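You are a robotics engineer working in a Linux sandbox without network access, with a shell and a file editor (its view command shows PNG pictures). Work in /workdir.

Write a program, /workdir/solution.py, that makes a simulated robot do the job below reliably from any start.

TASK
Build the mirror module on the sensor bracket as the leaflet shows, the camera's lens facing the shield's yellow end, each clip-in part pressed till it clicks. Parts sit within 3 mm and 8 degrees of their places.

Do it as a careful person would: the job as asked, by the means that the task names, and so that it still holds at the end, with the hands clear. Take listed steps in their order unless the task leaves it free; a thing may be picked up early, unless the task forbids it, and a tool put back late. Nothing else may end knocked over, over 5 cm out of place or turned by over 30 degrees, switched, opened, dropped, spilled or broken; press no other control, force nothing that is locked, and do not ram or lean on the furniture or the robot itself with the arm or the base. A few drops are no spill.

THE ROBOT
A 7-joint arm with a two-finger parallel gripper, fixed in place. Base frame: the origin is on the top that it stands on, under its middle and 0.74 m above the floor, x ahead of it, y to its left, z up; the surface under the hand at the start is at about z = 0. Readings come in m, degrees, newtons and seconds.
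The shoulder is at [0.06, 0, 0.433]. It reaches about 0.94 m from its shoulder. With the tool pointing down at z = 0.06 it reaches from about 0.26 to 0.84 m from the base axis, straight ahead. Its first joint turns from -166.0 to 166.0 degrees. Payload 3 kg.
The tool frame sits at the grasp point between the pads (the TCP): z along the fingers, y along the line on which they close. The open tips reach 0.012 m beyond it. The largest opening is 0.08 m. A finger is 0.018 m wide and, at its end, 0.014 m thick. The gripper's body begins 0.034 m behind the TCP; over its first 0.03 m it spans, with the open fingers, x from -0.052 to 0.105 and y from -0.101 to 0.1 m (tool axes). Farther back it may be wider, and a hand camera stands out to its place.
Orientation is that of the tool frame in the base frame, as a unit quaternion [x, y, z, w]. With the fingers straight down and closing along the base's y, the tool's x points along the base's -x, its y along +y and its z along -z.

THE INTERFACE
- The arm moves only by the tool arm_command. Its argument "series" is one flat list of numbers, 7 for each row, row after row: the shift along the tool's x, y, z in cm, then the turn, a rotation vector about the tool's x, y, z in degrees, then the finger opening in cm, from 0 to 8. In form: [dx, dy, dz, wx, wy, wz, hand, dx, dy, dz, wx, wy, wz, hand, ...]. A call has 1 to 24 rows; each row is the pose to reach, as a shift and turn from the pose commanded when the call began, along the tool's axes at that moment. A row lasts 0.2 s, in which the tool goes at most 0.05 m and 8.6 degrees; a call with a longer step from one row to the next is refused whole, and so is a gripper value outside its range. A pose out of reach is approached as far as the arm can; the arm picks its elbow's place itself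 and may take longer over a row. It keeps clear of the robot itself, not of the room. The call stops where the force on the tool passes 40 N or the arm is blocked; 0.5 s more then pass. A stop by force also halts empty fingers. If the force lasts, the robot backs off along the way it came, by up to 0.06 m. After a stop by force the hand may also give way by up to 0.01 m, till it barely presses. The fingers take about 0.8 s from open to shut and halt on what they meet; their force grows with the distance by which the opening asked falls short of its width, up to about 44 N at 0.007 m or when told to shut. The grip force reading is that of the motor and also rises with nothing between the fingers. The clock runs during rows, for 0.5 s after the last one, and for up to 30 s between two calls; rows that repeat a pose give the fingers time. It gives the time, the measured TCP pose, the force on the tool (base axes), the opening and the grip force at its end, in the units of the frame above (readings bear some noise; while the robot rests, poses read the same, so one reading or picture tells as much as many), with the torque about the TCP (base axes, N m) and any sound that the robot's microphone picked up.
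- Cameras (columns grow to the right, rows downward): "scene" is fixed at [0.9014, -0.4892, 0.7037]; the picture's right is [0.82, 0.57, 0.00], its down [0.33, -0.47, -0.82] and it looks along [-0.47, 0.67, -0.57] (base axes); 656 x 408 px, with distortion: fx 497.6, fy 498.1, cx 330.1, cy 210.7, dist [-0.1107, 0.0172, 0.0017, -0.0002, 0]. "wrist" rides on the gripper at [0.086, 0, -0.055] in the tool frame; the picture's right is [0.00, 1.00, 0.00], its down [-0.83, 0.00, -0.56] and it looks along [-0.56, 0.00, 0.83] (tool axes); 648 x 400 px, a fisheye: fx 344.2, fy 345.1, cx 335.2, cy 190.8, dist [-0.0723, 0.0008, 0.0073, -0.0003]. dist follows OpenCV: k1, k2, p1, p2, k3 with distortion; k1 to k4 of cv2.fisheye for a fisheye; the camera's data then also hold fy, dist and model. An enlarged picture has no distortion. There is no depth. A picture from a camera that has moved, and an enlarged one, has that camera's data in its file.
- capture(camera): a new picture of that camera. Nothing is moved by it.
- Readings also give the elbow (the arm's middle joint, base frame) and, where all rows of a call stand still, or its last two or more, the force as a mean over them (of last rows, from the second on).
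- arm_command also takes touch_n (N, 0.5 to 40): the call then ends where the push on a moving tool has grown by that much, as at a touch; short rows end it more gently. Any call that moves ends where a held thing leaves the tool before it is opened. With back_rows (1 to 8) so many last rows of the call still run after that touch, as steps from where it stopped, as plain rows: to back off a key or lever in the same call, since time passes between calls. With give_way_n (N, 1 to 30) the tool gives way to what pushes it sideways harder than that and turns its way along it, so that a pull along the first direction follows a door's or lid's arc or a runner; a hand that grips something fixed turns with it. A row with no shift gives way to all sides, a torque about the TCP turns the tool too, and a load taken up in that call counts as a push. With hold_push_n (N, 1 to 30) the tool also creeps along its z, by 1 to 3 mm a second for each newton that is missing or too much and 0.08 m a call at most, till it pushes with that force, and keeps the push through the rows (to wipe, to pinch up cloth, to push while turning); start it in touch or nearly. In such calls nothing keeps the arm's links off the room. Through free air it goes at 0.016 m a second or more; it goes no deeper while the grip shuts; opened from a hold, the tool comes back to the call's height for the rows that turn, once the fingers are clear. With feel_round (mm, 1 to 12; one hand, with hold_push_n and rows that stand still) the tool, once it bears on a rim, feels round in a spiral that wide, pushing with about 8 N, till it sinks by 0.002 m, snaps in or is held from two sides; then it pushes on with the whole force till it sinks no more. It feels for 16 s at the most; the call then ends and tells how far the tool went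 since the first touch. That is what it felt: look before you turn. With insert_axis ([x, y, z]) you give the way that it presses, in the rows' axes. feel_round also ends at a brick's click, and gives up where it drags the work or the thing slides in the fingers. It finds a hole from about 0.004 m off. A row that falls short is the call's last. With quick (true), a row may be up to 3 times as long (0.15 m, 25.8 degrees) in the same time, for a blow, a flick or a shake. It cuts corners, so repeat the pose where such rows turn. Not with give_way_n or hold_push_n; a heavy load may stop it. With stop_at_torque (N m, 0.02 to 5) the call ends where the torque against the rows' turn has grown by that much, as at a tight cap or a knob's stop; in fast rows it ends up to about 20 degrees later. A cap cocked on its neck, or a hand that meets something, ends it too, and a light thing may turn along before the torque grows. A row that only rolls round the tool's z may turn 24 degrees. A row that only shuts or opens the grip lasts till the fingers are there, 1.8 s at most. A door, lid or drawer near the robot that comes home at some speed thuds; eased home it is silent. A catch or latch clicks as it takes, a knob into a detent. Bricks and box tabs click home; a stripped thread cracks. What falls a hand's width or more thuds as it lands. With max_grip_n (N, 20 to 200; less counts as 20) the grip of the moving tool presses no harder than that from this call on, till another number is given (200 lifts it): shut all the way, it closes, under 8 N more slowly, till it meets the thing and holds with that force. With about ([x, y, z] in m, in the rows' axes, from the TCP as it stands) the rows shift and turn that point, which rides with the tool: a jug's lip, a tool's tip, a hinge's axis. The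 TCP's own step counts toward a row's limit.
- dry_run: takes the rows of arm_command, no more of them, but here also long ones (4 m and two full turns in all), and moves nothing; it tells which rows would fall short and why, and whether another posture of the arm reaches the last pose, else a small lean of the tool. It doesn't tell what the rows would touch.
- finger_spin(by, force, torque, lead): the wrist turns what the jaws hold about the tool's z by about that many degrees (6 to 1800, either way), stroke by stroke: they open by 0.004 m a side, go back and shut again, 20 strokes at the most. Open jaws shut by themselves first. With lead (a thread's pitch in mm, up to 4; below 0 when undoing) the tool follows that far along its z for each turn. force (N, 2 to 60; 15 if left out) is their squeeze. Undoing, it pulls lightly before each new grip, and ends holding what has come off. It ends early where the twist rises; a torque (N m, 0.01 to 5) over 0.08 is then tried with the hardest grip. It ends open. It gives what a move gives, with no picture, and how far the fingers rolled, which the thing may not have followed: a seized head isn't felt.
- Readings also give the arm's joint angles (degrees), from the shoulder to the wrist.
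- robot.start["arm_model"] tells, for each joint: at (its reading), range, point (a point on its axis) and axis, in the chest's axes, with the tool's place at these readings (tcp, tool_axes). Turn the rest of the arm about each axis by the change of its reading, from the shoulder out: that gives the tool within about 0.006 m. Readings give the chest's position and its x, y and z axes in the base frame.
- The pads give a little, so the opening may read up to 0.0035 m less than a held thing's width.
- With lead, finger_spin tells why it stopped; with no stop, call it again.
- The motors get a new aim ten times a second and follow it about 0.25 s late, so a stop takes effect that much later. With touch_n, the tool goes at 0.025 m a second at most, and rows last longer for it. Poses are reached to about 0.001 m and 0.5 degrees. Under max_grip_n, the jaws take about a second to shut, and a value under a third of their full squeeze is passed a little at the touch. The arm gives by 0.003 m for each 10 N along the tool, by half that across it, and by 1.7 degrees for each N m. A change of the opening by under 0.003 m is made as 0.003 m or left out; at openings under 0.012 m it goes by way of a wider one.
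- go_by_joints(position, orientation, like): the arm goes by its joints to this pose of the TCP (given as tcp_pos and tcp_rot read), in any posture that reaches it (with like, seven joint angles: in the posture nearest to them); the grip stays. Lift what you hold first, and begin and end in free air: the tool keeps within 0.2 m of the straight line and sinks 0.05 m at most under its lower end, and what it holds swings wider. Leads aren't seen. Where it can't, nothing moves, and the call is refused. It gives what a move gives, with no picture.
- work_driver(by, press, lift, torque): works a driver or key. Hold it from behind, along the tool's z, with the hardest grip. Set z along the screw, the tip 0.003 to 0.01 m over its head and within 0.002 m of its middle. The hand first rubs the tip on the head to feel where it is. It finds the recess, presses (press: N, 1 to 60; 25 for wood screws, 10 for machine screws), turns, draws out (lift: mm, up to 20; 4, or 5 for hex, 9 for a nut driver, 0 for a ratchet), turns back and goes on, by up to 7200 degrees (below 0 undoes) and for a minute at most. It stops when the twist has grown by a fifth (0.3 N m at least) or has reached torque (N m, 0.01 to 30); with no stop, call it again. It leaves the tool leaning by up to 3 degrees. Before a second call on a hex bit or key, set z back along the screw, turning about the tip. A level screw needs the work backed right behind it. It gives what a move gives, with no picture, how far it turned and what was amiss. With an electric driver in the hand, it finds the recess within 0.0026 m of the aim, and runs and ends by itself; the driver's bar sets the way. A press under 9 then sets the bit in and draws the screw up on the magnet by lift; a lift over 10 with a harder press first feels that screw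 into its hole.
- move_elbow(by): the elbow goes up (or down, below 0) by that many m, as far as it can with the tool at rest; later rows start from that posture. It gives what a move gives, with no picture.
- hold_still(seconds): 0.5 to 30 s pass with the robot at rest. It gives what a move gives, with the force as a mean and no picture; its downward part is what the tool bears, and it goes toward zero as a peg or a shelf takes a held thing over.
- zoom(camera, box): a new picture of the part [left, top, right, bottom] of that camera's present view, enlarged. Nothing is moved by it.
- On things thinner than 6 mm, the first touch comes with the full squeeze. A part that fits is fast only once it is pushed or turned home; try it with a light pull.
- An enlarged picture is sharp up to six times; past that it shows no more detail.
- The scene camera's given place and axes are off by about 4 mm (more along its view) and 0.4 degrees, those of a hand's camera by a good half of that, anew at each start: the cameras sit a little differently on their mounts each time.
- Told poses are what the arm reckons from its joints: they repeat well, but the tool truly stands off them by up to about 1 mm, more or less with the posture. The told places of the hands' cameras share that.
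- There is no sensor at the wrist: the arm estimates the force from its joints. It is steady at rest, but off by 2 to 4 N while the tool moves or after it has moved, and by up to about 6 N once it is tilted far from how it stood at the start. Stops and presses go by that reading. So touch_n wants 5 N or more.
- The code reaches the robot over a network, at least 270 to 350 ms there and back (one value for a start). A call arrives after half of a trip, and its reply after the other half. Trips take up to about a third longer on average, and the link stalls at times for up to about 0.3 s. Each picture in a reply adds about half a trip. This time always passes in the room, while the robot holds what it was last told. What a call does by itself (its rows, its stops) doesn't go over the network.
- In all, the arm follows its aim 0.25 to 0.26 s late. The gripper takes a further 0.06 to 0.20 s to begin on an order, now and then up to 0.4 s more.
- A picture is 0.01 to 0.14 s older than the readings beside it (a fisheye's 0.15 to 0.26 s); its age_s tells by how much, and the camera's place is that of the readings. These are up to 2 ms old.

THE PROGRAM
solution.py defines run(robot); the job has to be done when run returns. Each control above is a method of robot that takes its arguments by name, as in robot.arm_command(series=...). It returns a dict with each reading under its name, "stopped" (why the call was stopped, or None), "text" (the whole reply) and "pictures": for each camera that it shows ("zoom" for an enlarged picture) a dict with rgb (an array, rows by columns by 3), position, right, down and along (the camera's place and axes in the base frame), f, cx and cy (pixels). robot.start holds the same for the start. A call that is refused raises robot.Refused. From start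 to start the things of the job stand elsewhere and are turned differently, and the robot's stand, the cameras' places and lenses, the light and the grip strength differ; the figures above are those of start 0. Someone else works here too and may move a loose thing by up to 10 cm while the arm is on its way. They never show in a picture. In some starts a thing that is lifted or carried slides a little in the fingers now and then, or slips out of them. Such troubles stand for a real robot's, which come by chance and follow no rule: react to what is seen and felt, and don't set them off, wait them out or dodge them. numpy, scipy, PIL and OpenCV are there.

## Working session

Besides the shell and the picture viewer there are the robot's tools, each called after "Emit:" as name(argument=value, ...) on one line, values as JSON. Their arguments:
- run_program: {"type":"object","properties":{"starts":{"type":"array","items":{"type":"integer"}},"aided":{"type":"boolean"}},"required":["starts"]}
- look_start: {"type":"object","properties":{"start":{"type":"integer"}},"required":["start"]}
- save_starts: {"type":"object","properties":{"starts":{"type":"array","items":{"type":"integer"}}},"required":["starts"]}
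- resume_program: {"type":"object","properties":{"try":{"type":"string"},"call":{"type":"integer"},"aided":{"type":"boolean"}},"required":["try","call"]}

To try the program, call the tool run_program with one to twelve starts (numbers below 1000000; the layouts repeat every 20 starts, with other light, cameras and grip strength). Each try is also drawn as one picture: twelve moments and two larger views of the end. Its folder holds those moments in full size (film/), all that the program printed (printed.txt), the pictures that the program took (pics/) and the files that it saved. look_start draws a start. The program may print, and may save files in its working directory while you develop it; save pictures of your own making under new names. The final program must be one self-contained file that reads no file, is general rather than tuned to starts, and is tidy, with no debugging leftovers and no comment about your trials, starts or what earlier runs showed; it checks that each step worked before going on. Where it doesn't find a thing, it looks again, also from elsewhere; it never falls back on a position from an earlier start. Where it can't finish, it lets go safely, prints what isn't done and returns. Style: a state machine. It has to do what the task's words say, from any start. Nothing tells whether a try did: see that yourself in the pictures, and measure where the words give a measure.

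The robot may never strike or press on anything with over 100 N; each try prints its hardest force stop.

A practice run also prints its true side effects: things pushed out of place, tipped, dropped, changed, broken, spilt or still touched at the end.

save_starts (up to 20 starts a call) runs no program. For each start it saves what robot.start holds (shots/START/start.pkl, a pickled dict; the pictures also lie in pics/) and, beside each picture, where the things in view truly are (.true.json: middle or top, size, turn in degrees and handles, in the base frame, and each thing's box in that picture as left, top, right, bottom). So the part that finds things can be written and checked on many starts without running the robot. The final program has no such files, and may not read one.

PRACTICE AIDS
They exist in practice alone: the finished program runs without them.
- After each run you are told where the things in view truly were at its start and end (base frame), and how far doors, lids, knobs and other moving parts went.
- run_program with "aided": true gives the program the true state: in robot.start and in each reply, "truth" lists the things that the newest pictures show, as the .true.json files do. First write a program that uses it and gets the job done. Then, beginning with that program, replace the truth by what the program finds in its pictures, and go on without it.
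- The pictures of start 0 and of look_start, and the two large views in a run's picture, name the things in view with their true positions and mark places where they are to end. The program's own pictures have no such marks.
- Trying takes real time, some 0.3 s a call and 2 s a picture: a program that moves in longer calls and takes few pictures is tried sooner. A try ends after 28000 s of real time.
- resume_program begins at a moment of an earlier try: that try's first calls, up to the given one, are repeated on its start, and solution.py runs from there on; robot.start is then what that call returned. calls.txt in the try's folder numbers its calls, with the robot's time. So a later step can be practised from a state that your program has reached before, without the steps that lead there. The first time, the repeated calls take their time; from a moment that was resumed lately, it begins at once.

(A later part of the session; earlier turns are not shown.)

```bash
cd /workdir; cat src/10_geom.py src/20_shape.py
```

```text
"""Builds the mirror module on the sensor bracket.

The hand camera finds the bracket and the parts by fitting their drawings to the edges in its
pictures.  A state machine then fetches each part in the leaflet's order, lines it up over its
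seat, presses it home and checks it.  Lengths are in metres, drawings in millimetres, angles in
degrees; a pose is a 4 x 4 matrix.
"""
import itertools
from collections import Counter, namedtuple

import cv2
import numpy as np
from scipy.sparse.csgraph import dijkstra
from scipy.spatial import ConvexHull
from scipy.spatial.transform import Rotation

MM = 0.001
UP = np.array([0.0, 0.0, 1.0])
DOWN = np.diag([-1.0, 1.0, -1.0, 1.0])          # the tool pointing down, closing along y


# ---------------------------------------------------------------------------------------- poses

def turn(vector):
    """Rotation matrix of a rotation vector in degrees."""
    return cv2.Rodrigues(np.radians(np.asarray(vector, float)))[0]


def turn_of(matrix):
    """Rotation vector, in degrees, of a rotation matrix or a pose."""
    return Rotation.from_matrix(matrix[:3, :3]).as_rotvec(degrees=True)


def pose(position=(0, 0, 0), rotation=None):
    out = np.eye(4)
    out[:3, 3] = position
    if rotation is not None:
        out[:3, :3] = rotation
    return out


def poses(positions, rotations=np.eye(3)):
    out = np.tile(np.eye(4), (len(positions), 1, 1))
    out[:, :3, 3], out[:, :3, :3] = positions, rotations
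    return out


def about_x(angle):
    return pose(rotation=turn([angle, 0, 0]))


def about_y(angle):
    return pose(rotation=turn([0, angle, 0]))


def about_z(angle):
    return pose(rotation=turn([0, 0, angle]))


def nudge(six):
    """Pose of a shift in millimetres and a rotation vector in degrees."""
    return pose(np.asarray(six[:3]) * MM, turn(six[3:6]))


def inverse(a):
    return pose(-a[:3, :3].T @ a[:3, 3], a[:3, :3].T)


def apply(a, points):
    """Points moved by a pose; with many poses, one set of points for each."""
    if a.ndim == 3:
        return np.asarray(points, float) @ a[:, :3, :3].transpose(0, 2, 1) + a[:, None, :3, 3]
    return np.asarray(points, float) @ a[:3, :3].T + a[:3, 3]


def raised(a, height):
    return pose((0, 0, height)) @ a


def yaw_of(a):
    return np.degrees(np.arctan2(a[1, 0], a[0, 0]))


def wrap(angle, period=360):
    return (angle + period / 2) % period - period / 2


def unit(vectors):
    vectors = np.asarray(vectors, float)
    return vectors / (np.linalg.norm(vectors, axis=-1, keepdims=True) + 1e-12)


def gap(a, b):
    """Distance and angle between two poses."""
    return np.linalg.norm(a[:3, 3] - b[:3, 3]), np.linalg.norm(turn_of(inverse(a) @ b))


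# ------------------------------------------------------------------------------------- pictures

class View:
    """A picture with its camera.  `mount` corrects the camera's told place."""

    def __init__(self, picture, mount=None):
        self.rgb = np.ascontiguousarray(picture["rgb"])
        axes = np.array([picture["right"], picture["down"], picture["along"]], float).T
        self.told = pose(picture["position"], Rotation.from_matrix(axes).as_matrix())
        self.focal = np.array([picture["f"], picture.get("fy", picture["f"])], float)
        self.middle = np.array([picture["cx"], picture["cy"]], float)
        self.model = picture.get("model") if picture.get("dist") is not None else None
        self.dist = np.asarray(picture["dist"], float) if self.model else None
        self.camera = self.told if mount is None else self.told @ mount
        self.hidden = None
        self._slopes = {}

    def _distort(self, xy):
        k = self.dist
        r2 = np.sum(xy * xy, axis=1, keepdims=True)
        if self.model == "fisheye":
            r = np.sqrt(r2) + 1e-12
            t = np.arctan(r)
            return xy * t * (1 + t**2 * (k[0] + t**2 * (k[1] + t**2 * (k[2] + t**2 * k[3])))) / r
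        r2 = np.minimum(r2, 1.5)
        x, y = xy[:, :1], xy[:, 1:]
        skew = np.hstack([2 * k[2] * x * y + k[3] * (r2 + 2 * x * x),
                          k[2] * (r2 + 2 * y * y) + 2 * k[3] * x * y])
        return xy * (1 + r2 * (k[0] + r2 * (k[1] + r2 * k[4]))) + skew

    def pixels(self, local):
        """Pixels of points given in the camera's frame."""
        xy = local[:, :2] / np.maximum(local[:, 2:], 1e-4)
        return (self._distort(xy) if self.model else xy) * self.focal + self.middle

    def project(self, points):
        return self.pixels(apply(inverse(self.camera), np.reshape(points, (-1, 3))))

    def rays(self, pixels):
        """Unit directions, in the base frame, along which these pixels look."""
        pixels = np.asarray(pixels, float).reshape(-1, 1, 2)
        matrix = np.array([[self.focal[0], 0, self.middle[0]], [0, self.focal[1], self.middle[1]], [0, 0, 1]])
        if self.model == "fisheye":
            xy = cv2.fisheye.undistortPoints(pixels, matrix, self.dist[:4])
        else:
            xy = cv2.undistortPoints(pixels, matrix, self.dist)
        return unit(np.c_[xy.reshape(-1, 2), np.ones(len(pixels))]) @ self.camera[:3, :3].T

    def on_level(self, pixels, height):
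        """Where these pixels meet a level plane."""
        rays, eye = self.rays(pixels), self.camera[:3, 3]
        return eye + rays * ((height - eye[2]) / np.minimum(rays[:, 2], -1e-3))[:, None]

    def shows(self, pixels, margin=3):
        rows, columns = self.rgb.shape[:2]
        u, v = pixels[:, 0], pixels[:, 1]
        ok = (u >= margin) & (u < columns - 1 - margin) & (v >= margin) & (v < rows - 1 - margin)
        if self.hidden is not None:
            ok[ok] = self.hidden[v[ok].astype(int), u[ok].astype(int)] == 0
        return ok

    def slopes(self, blur):
        """The smoothed picture and its derivatives along the columns and the rows."""
        if blur not in self._slopes:
            smooth = cv2.GaussianBlur(self.rgb.astype(np.float32), (0, 0), blur)
            self._slopes[blur] = (smooth, cv2.Sobel(smooth, cv2.CV_32F, 1, 0, scale=1 / 8),
                                  cv2.Sobel(smooth, cv2.CV_32F, 0, 1, scale=1 / 8))
        return self._slopes[blur]


def sample(image, pixels):
    """Values of an image at an array (rows, columns, 2) of pixels."""
    return cv2.remap(image, np.ascontiguousarray(pixels, np.float32), None, cv2.INTER_LINEAR,
                     borderMode=cv2.BORDER_REPLICATE)


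# ------------------------------------------------------------------------------------- drawings

def oblong(width, length, radius=0.0, at=(0, 0)):
    """Corners of a rectangle, rounded with three facets where a radius is given."""
    angles = np.radians([0, 30, 60, 90] if radius else [45])
    corners = [np.array([sx * (width / 2 - radius), sy * (length / 2 - radius)])
               + radius * np.array([np.cos(a + k * np.pi / 2), np.sin(a + k * np.pi / 2)])
               for k, (sx, sy) in enumerate([(1, 1), (-1, 1), (-1, -1), (1, -1)]) for a in angles]
    return np.array(corners) + at


def circle(radius, at=(0, 0), first=0, last=360, facets=32):
    angles = np.radians(np.linspace(first, last, facets + 1))
    points = radius * np.c_[np.cos(angles), np.sin(angles)] + at
    return points[:-1] if last - first == 360 else points


def level(outline, z):
    return np.c_[outline, np.broadcast_to(z, len(outline))]


def prism(outline, bottom, top):
    return np.vstack([level(outline, bottom), level(outline, top)])


def block(width, length, bottom, top, radius=0.0, bevel=0.0, at=(0, 0)):
    """A box with rounded upright edges and a bevel round its top."""
    body = prism(oblong(width, length, radius, at), bottom, top - bevel)
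    if not bevel:
        return body
    cap = oblong(width - 2 * bevel, length - 2 * bevel, max(radius - bevel, 0.3) if radius else 0, at)
    return np.vstack([body, level(cap, top)])


def closed(points):
    return np.vstack([points, points[:1]])


def lattice(low, high, step):
    """Points, about `step` apart, on the faces of a box given by two corners."""
    counts = np.ceil(np.abs(np.subtract(high, low)) / step).astype(int)
    cells = np.array(list(np.ndindex(*counts + 1)))
    cells = cells[np.any((cells == 0) | (cells == counts), axis=1)]
    return low + np.subtract(high, low) * cells / np.maximum(counts, 1)


def faces_of(corners):
    """Planes (normal, offset) of the convex hull of some points, and its edges with their faces."""
    hull = ConvexHull(corners)
    planes, face = [], []
    for equation in hull.equations:
        same = [k for k, plane in enumerate(planes) if plane[:3] @ equation[:3] > 0.99995]
        face.append(same[0] if same else len(planes))
        if not same:
            planes.append(equation)
    edges = []
    for k, triangle in enumerate(hull.simplices):
        for corner, other in enumerate(hull.neighbors[k]):
            if other > k and face[other] != face[k]:
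                edges.append((*np.delete(triangle, corner), planes[face[k]][:3], planes[face[other]][:3]))
    return np.array(planes), edges


def crosses(planes, points, eye):
    """Which of the lines from the points to the eye pass through the convex body."""
    depth = points @ planes[:, :3].T + planes[:, 3] + 0.12 * MM
    rate = (eye - points) @ planes[:, :3].T
    with np.errstate(divide="ignore", invalid="ignore"):
        at = -depth / rate
    enters = np.where(rate < 0, at, 0).max(axis=1)
    leaves = np.where(rate >= 0, at, 1).min(axis=1)
    return np.maximum(enters, 0) < np.minimum(leaves, 1)


def beyond(points, low, high):
    """Distances of points from a box."""
    out = np.maximum(np.maximum(low - points, points - high), 0)
    return np.sqrt(np.einsum("nj,nj->n", out, out))


class Shape:
    """Convex solids, with lines marked on their upward faces; knows which edges a camera sees."""

    def __init__(self, solids, marks=(), step=1.2, plain=()):
        self.solids = [np.asarray(s, float) * MM for s in (*solids, *plain)]
        self.corners = np.vstack([*self.solids, *[np.asarray(m, float) * MM for m in marks]])
        self.planes, edges, first = [], [], 0
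        for k, solid in enumerate(self.solids):
            planes, own = faces_of(solid)
            self.planes.append(planes)
            if k < len(solids):
                edges += [(a + first, b + first, m, n, m @ n < 0.82) for a, b, m, n in own]
            first += len(solid)
        for mark in marks:
            edges += [(first + k, first + k + 1, UP, UP, True) for k in range(len(mark) - 1)]
            first += len(mark)
        ends, share, normals, sharp = [], [], [], []
        for a, b, m, n, crease in edges:
            count = int(round(np.linalg.norm(self.corners[a] - self.corners[b]) / (step * MM) + 0.1))
            ends += [(a, b)] * count
            share += [(k + 0.5) / count for k in range(count)]
            normals += [(m, n)] * count
            sharp += [crease] * count
        self.ends, self.share = np.array(ends), np.array(share)[:, None]
        self.normals, self.sharp = np.array(normals), np.array(sharp)
        a, b = self.corners[self.ends[:, 0]], self.corners[self.ends[:, 1]]
        self.points, self.tangents = a + (b - a) * self.share, unit(b - a)
        body = np.vstack(self.solids)
        self.hull = body[ConvexHull(body).vertices]
        self.low, self.high = body.min(axis=0), body.max(axis=0)
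        self.middle = (self.low + self.high) / 2
        self.bounds = [(solid.min(axis=0), solid.max(axis=0)) for solid in self.solids]

    def hides(self, points, eye):
        out = np.zeros(len(points), bool)
        for planes in self.planes:
            out[~out] = crosses(planes, points[~out], eye)
        return out

    def seen_from(self, eye):
        """Indices of the edge points in sight of an eye given in the shape's frame."""
        facing = np.einsum("nkj,nj->nk", self.normals, unit(eye - self.points)) > 0.02
        index = np.flatnonzero((facing[:, 0] ^ facing[:, 1]) | (facing.all(axis=1) & self.sharp))
        return index[~self.hides(self.points[index], eye)]


    def distance(self, points, radii, limit):
        """How far balls, given in the shape's frame, stay from it; no more than `limit` is told."""
        out = np.full(len(points), limit)
        index = np.flatnonzero(beyond(points, self.low, self.high) - radii < limit)
        for bounds, planes in zip(self.bounds, self.planes) if len(index) else ():
            boxed = beyond(points[index], *bounds)
            close = boxed - radii[index] < out[index]
            near = index[close]
            flat = np.max(points[near] @ planes[:, :3].T + planes[:, 3], axis=1)
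            out[near] = np.minimum(out[near], np.where(flat > 0, np.maximum(flat, boxed[close]), flat) - radii[near])
        return out
```

```bash
cd /workdir; cat src/25_models.py src/27_parts.py
```

```text
def rounded(width, length, height, radius, bevel):
    """A box standing at z = 0 that is bevelled round its top and its foot."""
    foot = level(oblong(width - 2 * bevel, length - 2 * bevel, radius - bevel), 0)
    return np.vstack([block(width, length, bevel, height, radius, bevel), foot])


def puck(radius, height):
    return np.vstack([level(circle(radius - 1), 0), prism(circle(radius), 1, height - 1),
                      level(circle(radius - 1), height)])


def label(outline, z):
    return closed(level(outline, z + 0.15))


def pocket(width, length, height, at):
    """The four walls, with their lead-in, round a seat of the bracket."""
    section = [(3, 0), (3, height), (1.5, height), (0, height - 1.5), (0, 0)]
    rings = np.array([level(oblong(width + 2 * out, length + 2 * out, 0, at), DECK + z) for out, z in section])
    return [np.vstack([rings[:, k], rings[:, (k + 1) % 4]]) for k in range(4)]


DECK = 22.0                 # height of the bracket's upper face
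CAMERA_AT, SHIELD_AT, HUMIDITY_AT, LENS_AT, BUTTON_AT = (-43, -2), (-43, 55), (43, -8), (43, 48), (0, -72)


def draw_bracket():
    solids = [block(219.6, 223.6, 0, 9.4), block(159.9, 191.9, DECK - 3.2, DECK - 0.1, 14),
              block(24, 16, DECK, DECK + 11, 2.5, 1.8, BUTTON_AT),
              *pocket(36.6, 42.6, 7, CAMERA_AT), *pocket(36.6, 32.6, 5, SHIELD_AT),
              *pocket(28.6, 18.6, 6, HUMIDITY_AT)]
    solids += [block(49, 4, DECK, DECK + 7, 1.8, 1.5, (x, y)) for x in (-43, 43) for y in (-34.6, 84.6)]
    solids += [block(26.2, 22.2, DECK, DECK + 5, at=(x, -67.5)) for x in (-85.1, 85.1)]
    plain = [block(9, 9, DECK, DECK + 10, at=(x, -67.5)) for x in (-88, 88)]
    marks = [closed(level(circle(12, LENS_AT), DECK))]
    for side in (0, 180):
        marks += [level(circle(r, LENS_AT, side - 48, side + 48, 8), DECK + 18) for r in (21.8, 23.5)]
        for first in (side - 48, side - 16, side + 16):
            outer, ledge, rim = (circle(r, LENS_AT, first, first + 32, 2) for r in (23.4, 16.4, 20.4))
            plain.append(np.vstack([prism(outer, DECK, DECK + 17.9), prism(ledge, DECK, DECK + 10),
                                    level(rim, DECK + 16)]))
    return Shape(solids, marks, 2.0, plain)


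def draw_camera():
    barrel = [[x, y, z + 15] for y in (21, 29) for x, z in circle(6.4, facets=20)]
    fins = [block(1.6, 25, 22, 23.9, at=(x, -4.3)) for x in range(-12, 13, 6)]
    return Shape([rounded(36, 42, 22.1, 2.1, 1), barrel, *fins], [label(oblong(24, 8.1, 0, (0, 15)), 22.1)])


def draw_shield():
    def wedge(outline, top=None):
        slope = 16 + outline[:, 1] * 10 / 32
        return np.vstack([level(outline, slope), level(outline, 0 if top is None else top)])
    ribs = [wedge(oblong(32, 0.9, 0, (0, y)), 16.7 + y * 10 / 32) for y in range(-4, 13, 4)]
    return Shape([wedge(oblong(36.05, 32.05)), wedge(oblong(30, 7, 0, (0, -12.5)), 13.25), *ribs])


def draw_stem():
    return Shape([block(33.6, 25.6, 0, 11.1), block(33.6, 25.6, 11.1, 18, 2, 3), block(18, 16, 18, 48, 4.8),
                  block(26, 21.2, 48, 52, 3.6), block(16, 12, 52, 61, 2, 1.8)])


BRACKET = draw_bracket()
CAMERA = draw_camera()
SHIELD = draw_shield()
STEM = draw_stem()
HUMIDITY = Shape([rounded(28, 18, 17, 2, 1)], [label(oblong(2.1, 10.1, 0, (x, 0)), 17) for x in range(-8, 9, 4)], 0.8)
LENS = Shape([puck(16, 12)], step=0.8)
LIGHT = Shape([puck(20, 16)], [label(circle(14), 16)], 1.0)
COVER = Shape([block(56, 130, 0, 36, 4.2, 3)],
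              [label(oblong(32.1, 2.5, 0, (0, y)), 36) for y in range(-30, 31, 10)], 1.6)
HEAD = Shape([block(210, 56, 0, 26, 20, 1.7)], [label(oblong(202, 48, 16), 26)], 2.0)

LEAFLET = Shape([np.array([[x, y, z] for x in (-211, 211) for y, z in ((-97, 0), (40, 266), (97, 0))])], step=10)


# ------------------------------------------------------------------------------------ the parts

PAD = 3 * MM                # the middle of the pads lies this far beyond the TCP
X, Y = 0, 90                # directions in which the jaws may close on a part


class Grips:
    """Poses of the tool in a part's frame, with the part's width there and what each costs."""

    def __init__(self, tools, widths, costs):
        self.tools, self.widths, self.costs = np.array(tools), np.array(widths), np.array(costs)

    @classmethod
    def of(cls, pinches):
        """`pinches` are (direction, width, {place along the face: cost}, {height: cost})."""
        found = []
        for direction, width, places, heights in pinches:
            for (along, cost), (height, more) in itertools.product(places.items(), heights.items()):
                pads = about_z(direction - 90) @ pose((-along * MM, 0, height * MM))
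                for pitch, side in itertools.product(np.arange(0, 360, 6), (0, 180)):
                    tool = pads @ about_y(pitch) @ about_z(side) @ DOWN @ pose((0, 0, -PAD))
                    found.append((tool, width * MM, cost + more))
        return cls(*zip(*found))


class Kind:
    """What the leaflet and the drawings tell of a part.  `turns` is the number of ways round that
    it fits, `depth` how far it sinks into its seat, `tumbled` the other ways it can lie."""

    def __init__(self, name, shape, tone, turns, depth, pinches, tumbled, clicks=True):
        self.name, self.shape, self.tone, self.clicks = name, shape, tone, clicks
        self.turns = [about_z(360 * k / turns) for k in range(turns)]
        self.round = turns > 4
        self.depth = depth * MM
        self.grips = Grips.of(pinches)
        self.rests = [self.resting(rotation) for rotation in (np.eye(4), *tumbled)]
        self.radius = np.linalg.norm((shape.hull - shape.middle)[:, :2], axis=1).max()

    def resting(self, rotation):
        """The part turned like this and set down, its middle over the origin."""
        middle = apply(rotation, self.shape.middle)
        return pose((-middle[0], -middle[1], -apply(rotation, self.shape.hull)[:, 2].min())) @ rotation

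    def apart(self, a, b):
        """Distance of the part's middle and least angle between two of its poses."""
        distance = np.linalg.norm(apply(a, self.shape.middle) - apply(b, self.shape.middle))
        return distance, min(gap(a @ way_round, b)[1] for way_round in self.turns)

    def alike(self, a, b, distance, angle):
        return np.all(np.less(self.apart(a, b), (distance, angle)))


def both_ways(costs):
    return {sign * along: cost for along, cost in costs.items() for sign in (1, -1)}


def all_round(width, heights):
    return [(direction, width, {0: 0}, heights) for direction in range(0, 180, 15)]


ON_SIDE, ON_END, FACE_DOWN = about_y(90), about_x(90), about_x(180)

LANE_CAMERA = Kind("lane camera", CAMERA, "grey", 1, 7,
                   [(X, 36, {0: 0, 10: 1.5, -10: 1.5}, {12: 0, 18: 0.1, 21: 0.8}), (Y, 50, {0: 4}, {15: 0})],
                   [ON_SIDE, about_y(-90), ON_END, FACE_DOWN])
GLARE_SHIELD = Kind("glare shield", SHIELD, "dark", 1, 5,
                    [(X, 36, {3: 0, 8: 0.8}, {12: 0, 16: 0.1, 19: 0.9}), (Y, 32, {0: 2}, {11: 0, 15: 0.5})],
                    [ON_SIDE, about_y(-90), about_x(-90), about_x(162.6)])
HUMIDITY_SENSOR = Kind("humidity sensor", HUMIDITY, "blue", 2, 6,
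                       [(way, width, {0: cost}, {11: 0, 14: 0.1, 16.7: 0.2, 19.5: 1.2})
                        for way, width, cost in ((Y, 18, 0), (X, 28, 0.4))],
                       [ON_SIDE, ON_END, FACE_DOWN])
SENSOR_LENS = Kind("sensor lens", LENS, "orange", 24, 18, all_round(32, {11.2: 0, 14.6: 0.8}), [ON_END], False)
LIGHT_SENSOR = Kind("light sensor", LIGHT, "dark", 24, 6, all_round(40, {11.2: 0, 14.6: 0.4}), [ON_END, FACE_DOWN])
SENSOR_COVER = Kind("sensor cover", COVER, "dark", 2, 7,
                    [(X, 56, both_ways({0: 0, 15: 1, 35: 3, 52: 5}), {20: 0.2, 27: 0, 31: 0.5})],
                    [ON_SIDE, FACE_DOWN])
MIRROR_STEM = Kind("mirror stem", STEM, "dark", 2, 11,
                   [(X, 18, both_ways({0: 0, 4: 0.5, 9: 2}), {33: 0}), (Y, 16, {0: 0.2}, {33: 0}),
                    (X, 26, {0: 1}, {50: 0}), (Y, 21.2, {0: 1}, {50: 0})],
                   [about_x(93), about_y(95)])
MIRROR_HEAD = Kind("mirror head", HEAD, "dark", 2, 9,
                   [(Y, 56, both_ways({15: 0, 30: 1.5, 55: 3.5, 78: 5}), {14: 0, 19: 0.4})],
                   [ON_END, FACE_DOWN])

LEAFLET_STEPS = [(LANE_CAMERA, CAMERA_AT, DECK), (GLARE_SHIELD, SHIELD_AT, DECK),
                 (HUMIDITY_SENSOR, HUMIDITY_AT, DECK), (SENSOR_LENS, LENS_AT, DECK),
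                 (LIGHT_SENSOR, LENS_AT, DECK + 12), (SENSOR_COVER, (-43, 25), DECK),
                 (SENSOR_COVER, (43, 25), DECK), (MIRROR_STEM, BUTTON_AT, DECK),
                 (MIRROR_HEAD, BUTTON_AT, DECK + 52)]


class Part:
    """One of the loose things; `where` is None while its place isn't known."""

    def __init__(self, kind):
        self.kind, self.where, self.seated = kind, None, False
```

```bash
cd /workdir; cat src/30_fit.py src/40_find.py src/45_bench.py
```

```text
# --------------------------------------------------------------------------------- edge fitting

class Sight:
    """One shape in one view.  `place(values)` gives its pose in the camera's frame; `others` are
    (shape, pose in the base frame) that may stand in front of it."""

    def __init__(self, view, shape, place, others=(), keep=None):
        self.view, self.shape, self.place, self.others, self.keep = view, shape, place, others, keep

    def pixels(self, values, index):
        return self.view.pixels(apply(self.place(values), self.shape.points[index]))

    def in_sight(self, values, most):
        local = self.place(values)
        index = self.shape.seen_from(inverse(local)[:3, 3])
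        if self.keep is not None:
            index = index[self.keep[index]]
        index = index[apply(local, self.shape.points[index])[:, 2] > 0.02]
        index = index[self.view.shows(self.pixels(values, index))]
        if len(index) > most:
            index = index[np.linspace(0, len(index) - 1, most).astype(int)]
        for shape, where in self.others:
            back = inverse(where) @ self.view.camera
            index = index[~shape.hides(apply(back @ local, self.shape.points[index]), back[:3, 3])]
        return index

    def probe(self, values, reach, most=700):
        """Looks across each visible edge, `reach` mm to either side.  Gives the offsets (mm) and
        strengths of the picture's edges there, and how each offset follows the values."""
        index = self.in_sight(values, most)
        if len(index) < 2:
            return np.zeros((0, PEAKS)), np.zeros((0, PEAKS)), np.zeros((0, len(values))), np.zeros(0)
        local = self.place(values)
        points = apply(local, self.shape.points[index])
        at = self.view.pixels(points)
        along = unit(self.view.pixels(points + self.shape.tangents[index] @ local[:3, :3].T * 1e-4) - at)
        across = along[:, ::-1] * [-1, 1]
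        scale = self.view.focal[0] * MM / np.median(points[:, 2])
        rates = np.stack([np.sum((self.pixels(values + step, index) - at) * across, axis=1) / 0.01
                          for step in np.eye(len(values)) * 0.01], axis=1) / scale
        offsets, strengths = edges_across(self.view, at, across, reach * scale, 1.5 if scale > 5 else 0.9)
        return offsets / scale, strengths, rates, np.full(len(index), 1 / scale)


PEAKS = 8


def edges_across(view, at, across, reach, blur):
    """The strongest edges of a picture on short lines: their offsets and strengths (0 to 1)."""
    half = int(reach) + 3
    steps = np.arange(-half, half + 1, dtype=np.float32)
    line = at[:, None] + across[:, None] * steps[None, :, None]
    smooth, du, dv = (sample(image, line) for image in view.slopes(blur))
    nu, nv = across[:, None, :1], across[:, None, 1:]
    slope = np.linalg.norm(du * nu + dv * nv, axis=2)
    askew = np.linalg.norm(dv * nu - du * nv, axis=2)
    contrast = np.maximum(slope - askew - 0.35 / blur**2, 0) * blur / (smooth.mean(axis=2) + 40)
    left, mid, right = slope[:, :-2], slope[:, 1:-1], slope[:, 2:]
    strength = np.where((mid > left) & (mid >= right), contrast[:, 1:-1], 0)
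    strength = strength**2 / (strength**2 + 0.022**2)
    offset = steps[1:-1] + np.clip((right - left) / np.maximum(2 * (2 * mid - left - right), 1e-6), -0.5, 0.5)
    pad = ((0, 0), (0, max(0, PEAKS - strength.shape[1])))
    strength, offset = np.pad(strength, pad), np.pad(offset, pad)
    best = np.argpartition(-strength, PEAKS - 1, axis=1)[:, :PEAKS]
    return np.take_along_axis(offset, best, 1), np.take_along_axis(strength, best, 1)


def probe_all(sights, values, reach, most=700):
    return [np.concatenate(column) for column in zip(*[s.probe(values, reach, most) for s in sights])]


def sweep(sights, values, spans, reach, cells=11):
    """Tries a grid of changes to the values, within `spans`, and gives the best."""
    offsets, strengths, rates, pixel = probe_all(sights, values, reach, 260)
    if len(offsets) < 10:
        return values
    axes = [np.linspace(-span, span, cells) if span else [0.0] for span in spans]
    trials = np.array(list(itertools.product(*axes)))
    width = max(reach / cells * 0.55, np.median(pixel))
    bins = np.linspace(-reach, reach, 81)
    table = np.max(strengths[:, None] * np.exp(-0.5 * ((bins[None, :, None] - offsets[:, None]) / width)**2), axis=2)
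    table[:, [0, -1]] = 0
    cell = np.clip(np.rint((trials @ rates.T + reach) / (2 * reach) * 80), 0, 80).astype(int)
    return values + trials[np.argmax(table[np.arange(len(table)), cell].sum(axis=1))]


def settle(sights, values, spread, widths=(0.8, 0.4, 0.2, 0.12), prior=None):
    """Robust least squares on the edges.  `spread` tells how far each value may be from `prior`.
    Gives the values and the share of the drawing's visible edges that the pictures bear out."""
    values = np.array(values, float)
    prior = np.zeros(len(values)) if prior is None else prior
    stiffness = np.diag(1 / np.asarray(spread, float)**2)
    share = 0.0
    for width in widths:
        offsets, strengths, rates, pixel = probe_all(sights, values, 3 * width + 0.3)
        if len(offsets) < 10:
            return values, 0.0
        sigma = np.maximum(width, 0.6 * pixel)[:, None]
        rows, change = np.arange(len(offsets)), np.zeros(len(values))
        for _ in range(6):
            miss = offsets - (rates @ change)[:, None]
            weights = strengths * np.exp(-0.5 * (miss / sigma)**2)
            best = np.argmax(weights, axis=1)
            weight = weights[rows, best] / (3 * sigma[:, 0])**2
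            change = np.linalg.solve((rates.T * weight) @ rates + stiffness,
                                     (rates.T * weight) @ offsets[rows, best] + stiffness @ (prior - values))
        values = values + change
        share = float(np.mean(np.max(strengths * (np.abs(miss) < 2 * sigma), axis=1)))
    return values, share


# ------------------------------------------------------------------------ finding the bracket

def plan_view(view, height, cell, reach=1.0):
    """A picture laid onto a level plane round the robot: [x, y] cells, and which ones it shows."""
    axis = np.arange(-reach, reach, cell)
    grid = np.stack([*np.meshgrid(axis, axis, indexing="ij"), np.full((len(axis),) * 2, height)], axis=-1)
    local = apply(inverse(view.camera), grid.reshape(-1, 3))
    pixels = view.pixels(local)
    shown = view.shows(pixels) & (local[:, 2] > 0.45 * np.linalg.norm(local, axis=1))
    return sample(view.slopes(0.9)[0], pixels.reshape(len(axis), -1, 2)), shown.reshape(len(axis), -1), axis


def greenness(rgb):
    logs = np.log(rgb + 8.0)
    return logs[..., 1] - (logs[..., 0] + logs[..., 2]) / 2


def bracket_guesses(view, count=3):
    """Likely poses of the bracket, but for half a turn: a green rim round a grey plate."""
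    cell = 0.005
    (low, shown, axis), (high, _, _) = plan_view(view, 0.01, cell), plan_view(view, DECK * MM, cell)
    neutral = np.median(greenness(low)[shown]) if shown.any() else 0
    low, high = (np.where(shown, np.clip(greenness(m) - neutral, -0.15, 0.3), 0).astype(np.float32)
                 for m in (low, high))
    x, y = np.meshgrid(*[np.arange(-34, 35) * cell / MM] * 2, indexing="ij")
    scores, yaws = [], np.arange(0, 180, 5)
    for yaw in yaws:
        c, s = np.cos(np.radians(yaw)), np.sin(np.radians(yaw))
        u, v = np.abs(c * x + s * y), np.abs(c * y - s * x)
        rim = (u < 108) & (v < 110) & ((u > 84) | (v > 100))
        plate, beyond = (u < 74) & (v < 90), (u < 130) & (v < 132) & ((u > 116) | (v > 118))
        inside, green, outside = (cv2.filter2D(m, -1, (k / k.sum()).astype(np.float32))
                                  for m, k in ((high, plate), (low, rim), (low, beyond)))
        scores.append(np.minimum(green - inside, green - outside) + 0.3 * (green - inside))
    best, which = np.max(scores, axis=0), np.argmax(scores, axis=0)
    best[np.hypot(*np.meshgrid(axis, axis)) > 0.85] = 0
    guesses = []
    for _ in range(count):
        i, j = np.unravel_index(np.argmax(best), best.shape)
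        if best[i, j] > 0.05:
            guesses.append(pose((axis[i], axis[j], 0)) @ about_z(yaws[which[i, j]]))
        best[max(i - 20, 0):i + 20, max(j - 20, 0):j + 20] = 0
    return guesses


def slid(start, values):
    """A pose slid and turned on the table by (x, y in mm, yaw) about its own origin."""
    return pose(start[:3, 3] + [values[0] * MM, values[1] * MM, 0], turn([0, 0, values[2]]) @ start[:3, :3])


def fit_on_table(view, shape, start, reach, swing, others=(), finest=0.12):
    """Pose of a thing that rests as `start` has it, within `reach` mm and `swing` degrees of it."""
    back = inverse(view.camera)
    sights = [Sight(view, shape, lambda v: back @ slid(start, v), others)]
    lever = np.linalg.norm(shape.high - shape.low) / 2 / MM
    values = np.zeros(3)
    while reach > 1:
        values = sweep(sights, values, (reach, reach, swing), 1.3 * reach + np.radians(swing) * lever)
        reach, swing = reach / 3, swing / 3
    widths = [w for w in (0.8, 0.4, 0.2, 0.12) if w >= finest]
    values, share = settle(sights, values, (10, 10, 20), widths, prior=values)
    return slid(start, values), share



def fit_freely(view, shape, start, spread, others, starts=([0] * 6,), spans=None):
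    """Pose near `start` in all six ways, about `start`'s origin; `spread` tells how far it may be.
    Where `spans` are given, that far round each of the `starts` is searched first."""
    back = inverse(view.camera) @ start[0]
    sights = [Sight(view, shape, lambda v: back @ nudge(v) @ start[1], others)]
    fits = [settle(sights, np.zeros(6), spread)]
    for values in starts if spans else ():
        values = np.array(values, float)
        lever = np.linalg.norm(shape.high - shape.low) / 2 / MM
        for scale in (1, 0.3):
            reach = scale * (1.3 * max(spans[:3]) + np.radians(max(spans[3:])) * lever)
            values = sweep(sights, values, scale * np.array(spans), reach)
        fits.append(settle(sights, values, spread, prior=values * (np.array(spans) > 0)))
    values, share = max(fits, key=lambda fit: fit[1] + 0.02 * (fit is fits[0]))
    return start[0] @ nudge(values) @ start[1], share


def calibrate(views, rough, others):
    """The bracket's pose and the camera's mount, from views of the bracket and its rough pose in each."""
    bracket = rough[0]

    def placer(view, k):
        return lambda v: inverse(view.told @ nudge(v[3:9])) @ slid(bracket, v[:3] + v[9 + 3 * k:12 + 3 * k])

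    sights = [Sight(view, BRACKET, placer(view, k), hand) for k, (view, hand) in enumerate(zip(views, others))]
    own = [[*(where - bracket)[:2, 3] / MM, wrap(yaw_of(where) - yaw_of(bracket))] for where in rough]
    values, share = settle(sights, np.r_[np.zeros(9), np.ravel(own)],
                           [20, 20, 5, 3, 3, 3, 0.4, 0.4, 0.4] + [0.2, 0.2, 0.04] * len(views), (1.2, 0.8, 0.4, 0.2, 0.12))
    return slid(bracket, values[:3]), nudge(values[3:9]), share


# -------------------------------------------------------------------------------- reading the bench

CELL = 2 * MM
BENCH_LOW, BENCH_CELLS = np.array([-0.8, -0.4, 0.0]), (800, 410)          # in the bracket's frame
STREWN = np.zeros(BENCH_CELLS, bool)                                      # where parts may lie
STREWN[60:-60, 22:-30] = True
CARTON_HEIGHT = 0.135


def ramp(values, zero, one):
    return np.clip((values - zero) / (one - zero), 0, 1).astype(np.float32)


def tones_of(rgb, table):
    """How far each pixel shows each tone, judged against the table's colour."""
    logs = np.log(rgb + 6.0) - np.log(table + 6.0)
    light, warm = logs.mean(axis=-1), logs[..., 0] - logs[..., 2]
    green = logs[..., 1] - (logs[..., 0] + logs[..., 2]) / 2
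    blue, orange = ramp(warm, -0.3, -0.6), ramp(warm, 0.45, 0.8)
    dark = ramp(light, -0.5, -0.8) * (1 - blue)
    plain = ramp(np.abs(warm), 0.35, 0.2)
    grey = np.maximum(ramp(green, -0.015, -0.04), ramp(np.abs(light + 0.05), 0.25, 0.4)) * plain
    paper = ramp(logs[..., 0] - logs[..., 1], 0.025, 0.06) * ramp(warm, 0.4, 0.3) * ramp(light, -0.6, -0.4)
    bare = ramp(np.abs(warm), 0.16, 0.1) * ramp(np.abs(green), 0.06, 0.04) * ramp(light, -0.55, -0.4) * (1 - grey)
    return {"dark": dark, "blue": blue, "orange": orange, "grey": grey, "paper": paper, "bare": bare,
            "card": ramp(warm, 0.45, 0.6) * ramp(light, -1.2, -0.9)}


def bench_points(bracket, every=1):
    i, j = np.meshgrid(*[np.arange(every // 2, count, every) for count in BENCH_CELLS], indexing="ij")
    return apply(bracket, BENCH_LOW + CELL * np.stack([i, j, 0 * i], axis=-1))


class Plan:
    """A picture laid onto the bench top.  `things` are (shape, pose) that hide some of it."""

    def __init__(self, view, bracket, things):
        self.view, self.bracket, self.things = view, bracket, []
        self.eye = apply(inverse(bracket), view.camera[:3, 3])
        local = apply(inverse(view.camera), bench_points(bracket).reshape(-1, 3))
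        pixels = view.pixels(local)
        self.framed = (view.shows(pixels) & (local[:, 2] > 0.55 * np.linalg.norm(local, axis=1))).reshape(BENCH_CELLS)
        self.shown = self.framed.copy()
        for shape, where in things:
            self.hide(shape, where)
        rgb = sample(view.slopes(0.9)[0], pixels.reshape(*BENCH_CELLS, 2))
        colours = rgb[self.shown][::7] if self.shown.sum() > 50 else rgb[0]
        self.table = np.median(colours[colours.min(axis=1) >= 0.7 * np.percentile(colours.min(axis=1), 75)], axis=0)
        self.tones = tones_of(rgb, self.table)

    def hide(self, shape, where):
        self.things.append((shape, where))
        self.shown &= cv2.dilate(self.shadow(shape, where), np.ones((5, 5))) == 0

    def shadow(self, shape, where, corner=(0, 0), size=BENCH_CELLS):
        """The cells of a window on the bench that a thing hides."""
        mask = np.zeros(size, np.uint8)
        for solid in shape.solids:
            points = apply(inverse(self.bracket) @ where, solid) - self.eye
            on_top = self.eye + points * self.eye[2] / np.maximum(-points[:, 2:], 0.01)
            cells = ((on_top - BENCH_LOW)[:, :2] / CELL - corner)[:, ::-1]
            cv2.fillConvexPoly(mask, cv2.convexHull(np.rint(cells * 8).astype(np.int32)), 1, shift=3)
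        return mask

    def cartons(self):
        """The cells that show cardboard in large patches."""
        card = cv2.morphologyEx(((self.tones["card"] > 0.5) & self.shown).astype(np.uint8), cv2.MORPH_OPEN, np.ones((5, 5)))
        out = np.zeros(BENCH_CELLS, np.uint8)
        for contour in cv2.findContours(card, cv2.RETR_EXTERNAL, cv2.CHAIN_APPROX_SIMPLE)[0]:
            if cv2.contourArea(contour) > 0.0035 / CELL**2:
                cv2.drawContours(out, [contour], -1, 1, -1)
        return cv2.morphologyEx(out, cv2.MORPH_CLOSE, np.ones((25, 25))) > 0

    def patches(self):
        """Outlines of whatever lies on the bench and isn't known."""
        odd = (self.tones["bare"] < 0.5) & self.shown & ~self.cartons() & STREWN
        odd = cv2.morphologyEx(odd.astype(np.uint8), cv2.MORPH_CLOSE, np.ones((3, 3)))
        odd = cv2.morphologyEx(odd, cv2.MORPH_OPEN, np.ones((3, 3)))
        outlines = cv2.findContours(odd, cv2.RETR_EXTERNAL, cv2.CHAIN_APPROX_SIMPLE)[0]
        return [line for line in outlines if cv2.contourArea(line) > 0.00018 / CELL**2]

    def points(self, outline):
        cells = outline.reshape(-1, 2)[:, ::-1]
        return apply(self.bracket, BENCH_LOW + CELL * level(cells, 0))

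    def guesses(self, kind, rests):
        """(score, pose), best first, wherever a patch has about the part's outline and tone."""
        side = np.prod(np.sort(kind.shape.high - kind.shape.low)[:2]) / CELL**2
        found = []
        for outline in self.patches():
            patch = cv2.drawContours(np.zeros(BENCH_CELLS, np.float32), [outline], -1, 1.0, -1)
            if patch.sum() > 0.4 * side and np.sum(patch * self.tones[kind.tone]) > 0.25 * side:
                found += self._matches(kind, rests, patch, cv2.boundingRect(outline))
        return sorted(found, key=lambda guess: -guess[0])

    def _matches(self, kind, rests, patch, box):
        half = int(0.65 * np.linalg.norm(kind.shape.high - kind.shape.low) / CELL) + 12
        low, size = np.array(box[1::-1]), np.array(box[:1:-1])
        middle = low + size // 2
        window = np.s_[low[0]:low[0] + size[0] + 2 * half, low[1]:low[1] + size[1] + 2 * half]
        filled = np.pad(np.where(self.shown, patch, 0.4), half, constant_values=0.4)[window]
        tone = np.pad(self.tones[kind.tone] * self.shown, half)[window]
        seen_at = BENCH_LOW + CELL * np.r_[middle, 0]
        for rest in rests:
            shrink = 1 - apply(rest, kind.shape.middle)[2] / self.eye[2]
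            at = (self.eye + (seen_at - self.eye) * shrink) * [1, 1, 0]
            span = 360 / len(kind.turns) if abs(rest[2, 2]) > 0.9 else 360
            for yaw in np.arange(0, span, 6 if kind.radius > 0.05 else 15):
                where = pose(at) @ about_z(yaw) @ rest
                inside = self.shadow(kind.shape, self.bracket @ where, middle - half, (2 * half + 1,) * 2)
                ring = cv2.dilate(inside, np.ones((7, 7))) - inside
                inside, ring = (mask.astype(np.float32) / max(mask.sum(), 1) for mask in (inside, ring))
                scores = cv2.matchTemplate(filled, inside - ring, cv2.TM_CCORR)
                scores *= ramp(cv2.matchTemplate(tone, inside, cv2.TM_CCORR), 0.05, 0.25)
                best = np.unravel_index(np.argmax(scores), scores.shape)
                if scores[best] > 0.4:
                    yield scores[best], self.bracket @ pose(np.r_[low + best - middle, 0] * CELL * shrink) @ where

    def best_fit(self, kind, rests):
        """(share of its edges that are borne out, pose) of the likeliest place of a part."""
        tried, best = [], (0.0, None)
        for _, guess in self.guesses(kind, rests):
            if len(tried) < 6 + 3 * len(rests) and not any(kind.alike(guess, other, 0.012, 25) for other in tried):
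                tried.append(guess)
                best = max(best, self.fit(kind, guess, 6, 0 if kind.round and abs(guess[2, 2]) > 0.9 else 10), key=first)
        return best

    def fit(self, kind, guess, reach, swing):
        where, share = fit_on_table(self.view, kind.shape, guess, reach, swing, self.things, 0.2)
        hidden = self.shadow(kind.shape, where) > 0
        whole = hidden.any() and self.framed[hidden].mean() > 0.6 and self.shown[hidden].mean() > 0.45
        return share * whole, where


def first(pair):
    return pair[0]


class Bench:
    """What the pictures have shown of the bench top, in cells of a centimetre."""

    def __init__(self, bracket):
        self.bracket, self.points = bracket, bench_points(bracket, 5)
        self.table, self.card = np.zeros((2, *self.points.shape[:2]), bool)
        self.to_carton = np.ones(self.table.shape)
        self.forget()

    def forget(self):
        self.looks = np.zeros(self.table.shape)

    def add(self, plan):
        shown, card = plan.shown[2::5, 2::5], plan.cartons()[2::5, 2::5] & STREWN[2::5, 2::5]
        bare = shown & (plan.tones["bare"][2::5, 2::5] > 0.5)
        steep = np.linalg.norm((self.points - plan.view.camera[:3, 3])[..., :2], axis=-1) < 1.3 * plan.eye[2]
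        self.table |= bare
        self.card |= card
        self.looks += np.where((bare & steep) | card, 1, 0.3 * shown)
        boxes = cv2.morphologyEx((self.card & ~self.table).astype(np.uint8), cv2.MORPH_CLOSE, np.ones((5, 5)))
        self.to_carton = (cv2.distanceTransform(1 - boxes, cv2.DIST_L2, 5) - 1.5) * 5 * CELL

    def from_cartons(self, points):
        cells = ((apply(inverse(self.bracket), points) - BENCH_LOW)[:, :2] / (5 * CELL)).astype(int)
        cells = np.clip(cells, 0, np.subtract(self.table.shape, 1))
        return np.maximum(self.to_carton[cells[:, 0], cells[:, 1]], points[:, 2] - CARTON_HEIGHT)

    def bare_spots(self, radius):
        """Points with nothing but bench top, or parts that are known, this far round them."""
        top = cv2.morphologyEx(self.table.astype(np.uint8), cv2.MORPH_CLOSE, np.ones((9, 9))) & STREWN[2::5, 2::5]
        apart = np.minimum(cv2.distanceTransform(top, cv2.DIST_L2, 5) * 5 * CELL, self.to_carton - 0.06)
        return self.points[::2, ::2][apart[::2, ::2] > radius]

    def unexplained(self, things, shoulder):
        """Cells within reach that no picture has shown bare and that no known thing stands on."""
        open_ = (self.looks < 0.9) & STREWN[2::5, 2::5] & (self.to_carton > 0)
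        open_ &= np.linalg.norm((self.points - shoulder)[..., :2], axis=-1) < 0.93
        for shape, where in things:
            for height in (0.01, 0.08):
                points = apply(inverse(where), self.points[open_] + height * UP)
                open_[open_] = shape.distance(points, np.zeros(len(points)), 1.0) > 0.016
        return open_


def fit_leaflet(plans):
    """Where the leaflet stands behind the bracket: paper within its outline and none round it."""
    def rim(out):
        line = lattice((-210 - out, -out, 0), (210 + out, 298 + out, 0), 30)
        edge = (np.abs(line[:, 0]) > 209 + out) | (np.abs(line[:, 1] - 149) > 148 + out)
        return apply(pose((0, -0.0965, 0)) @ about_x(62.8), line[edge] * MM)

    papers = [tones_of(plan.view.slopes(1.5)[0], plan.table)["paper"] for plan in plans]
    best, spans = np.array([0, 0.3, 0]), np.array([0.27, 0.15, 32])
    for cells, band in ((19, 22), (9, 10), (7, 6)):
        trials = best + spans * np.array(list(itertools.product(np.linspace(-1, 1, cells), repeat=3)))
        turns = Rotation.from_euler("z", trials[:, 2:], degrees=True).as_matrix()
        places = plans[0].bracket @ poses(trials * [1, 1, 0], turns)
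        scores = np.zeros(len(trials))
        for plan, paper in zip(plans, papers):
            for points, sign in ((rim(-band), 1), (rim(band), -1)):
                local = apply(inverse(plan.view.camera) @ places, points).reshape(-1, 3)
                pixels = plan.view.pixels(local)
                shown = plan.view.shows(pixels) & (local[:, 2] > 0.5 * np.linalg.norm(local, axis=1))
                values = sample(paper, pixels.reshape(len(trials), -1, 2))
                scores += sign * np.mean((values - 0.4) * shown.reshape(values.shape), axis=1)
        best, spans = trials[np.argmax(scores)], 3 * spans / (cells - 1)
    return places[np.argmax(scores)], scores.max()
```

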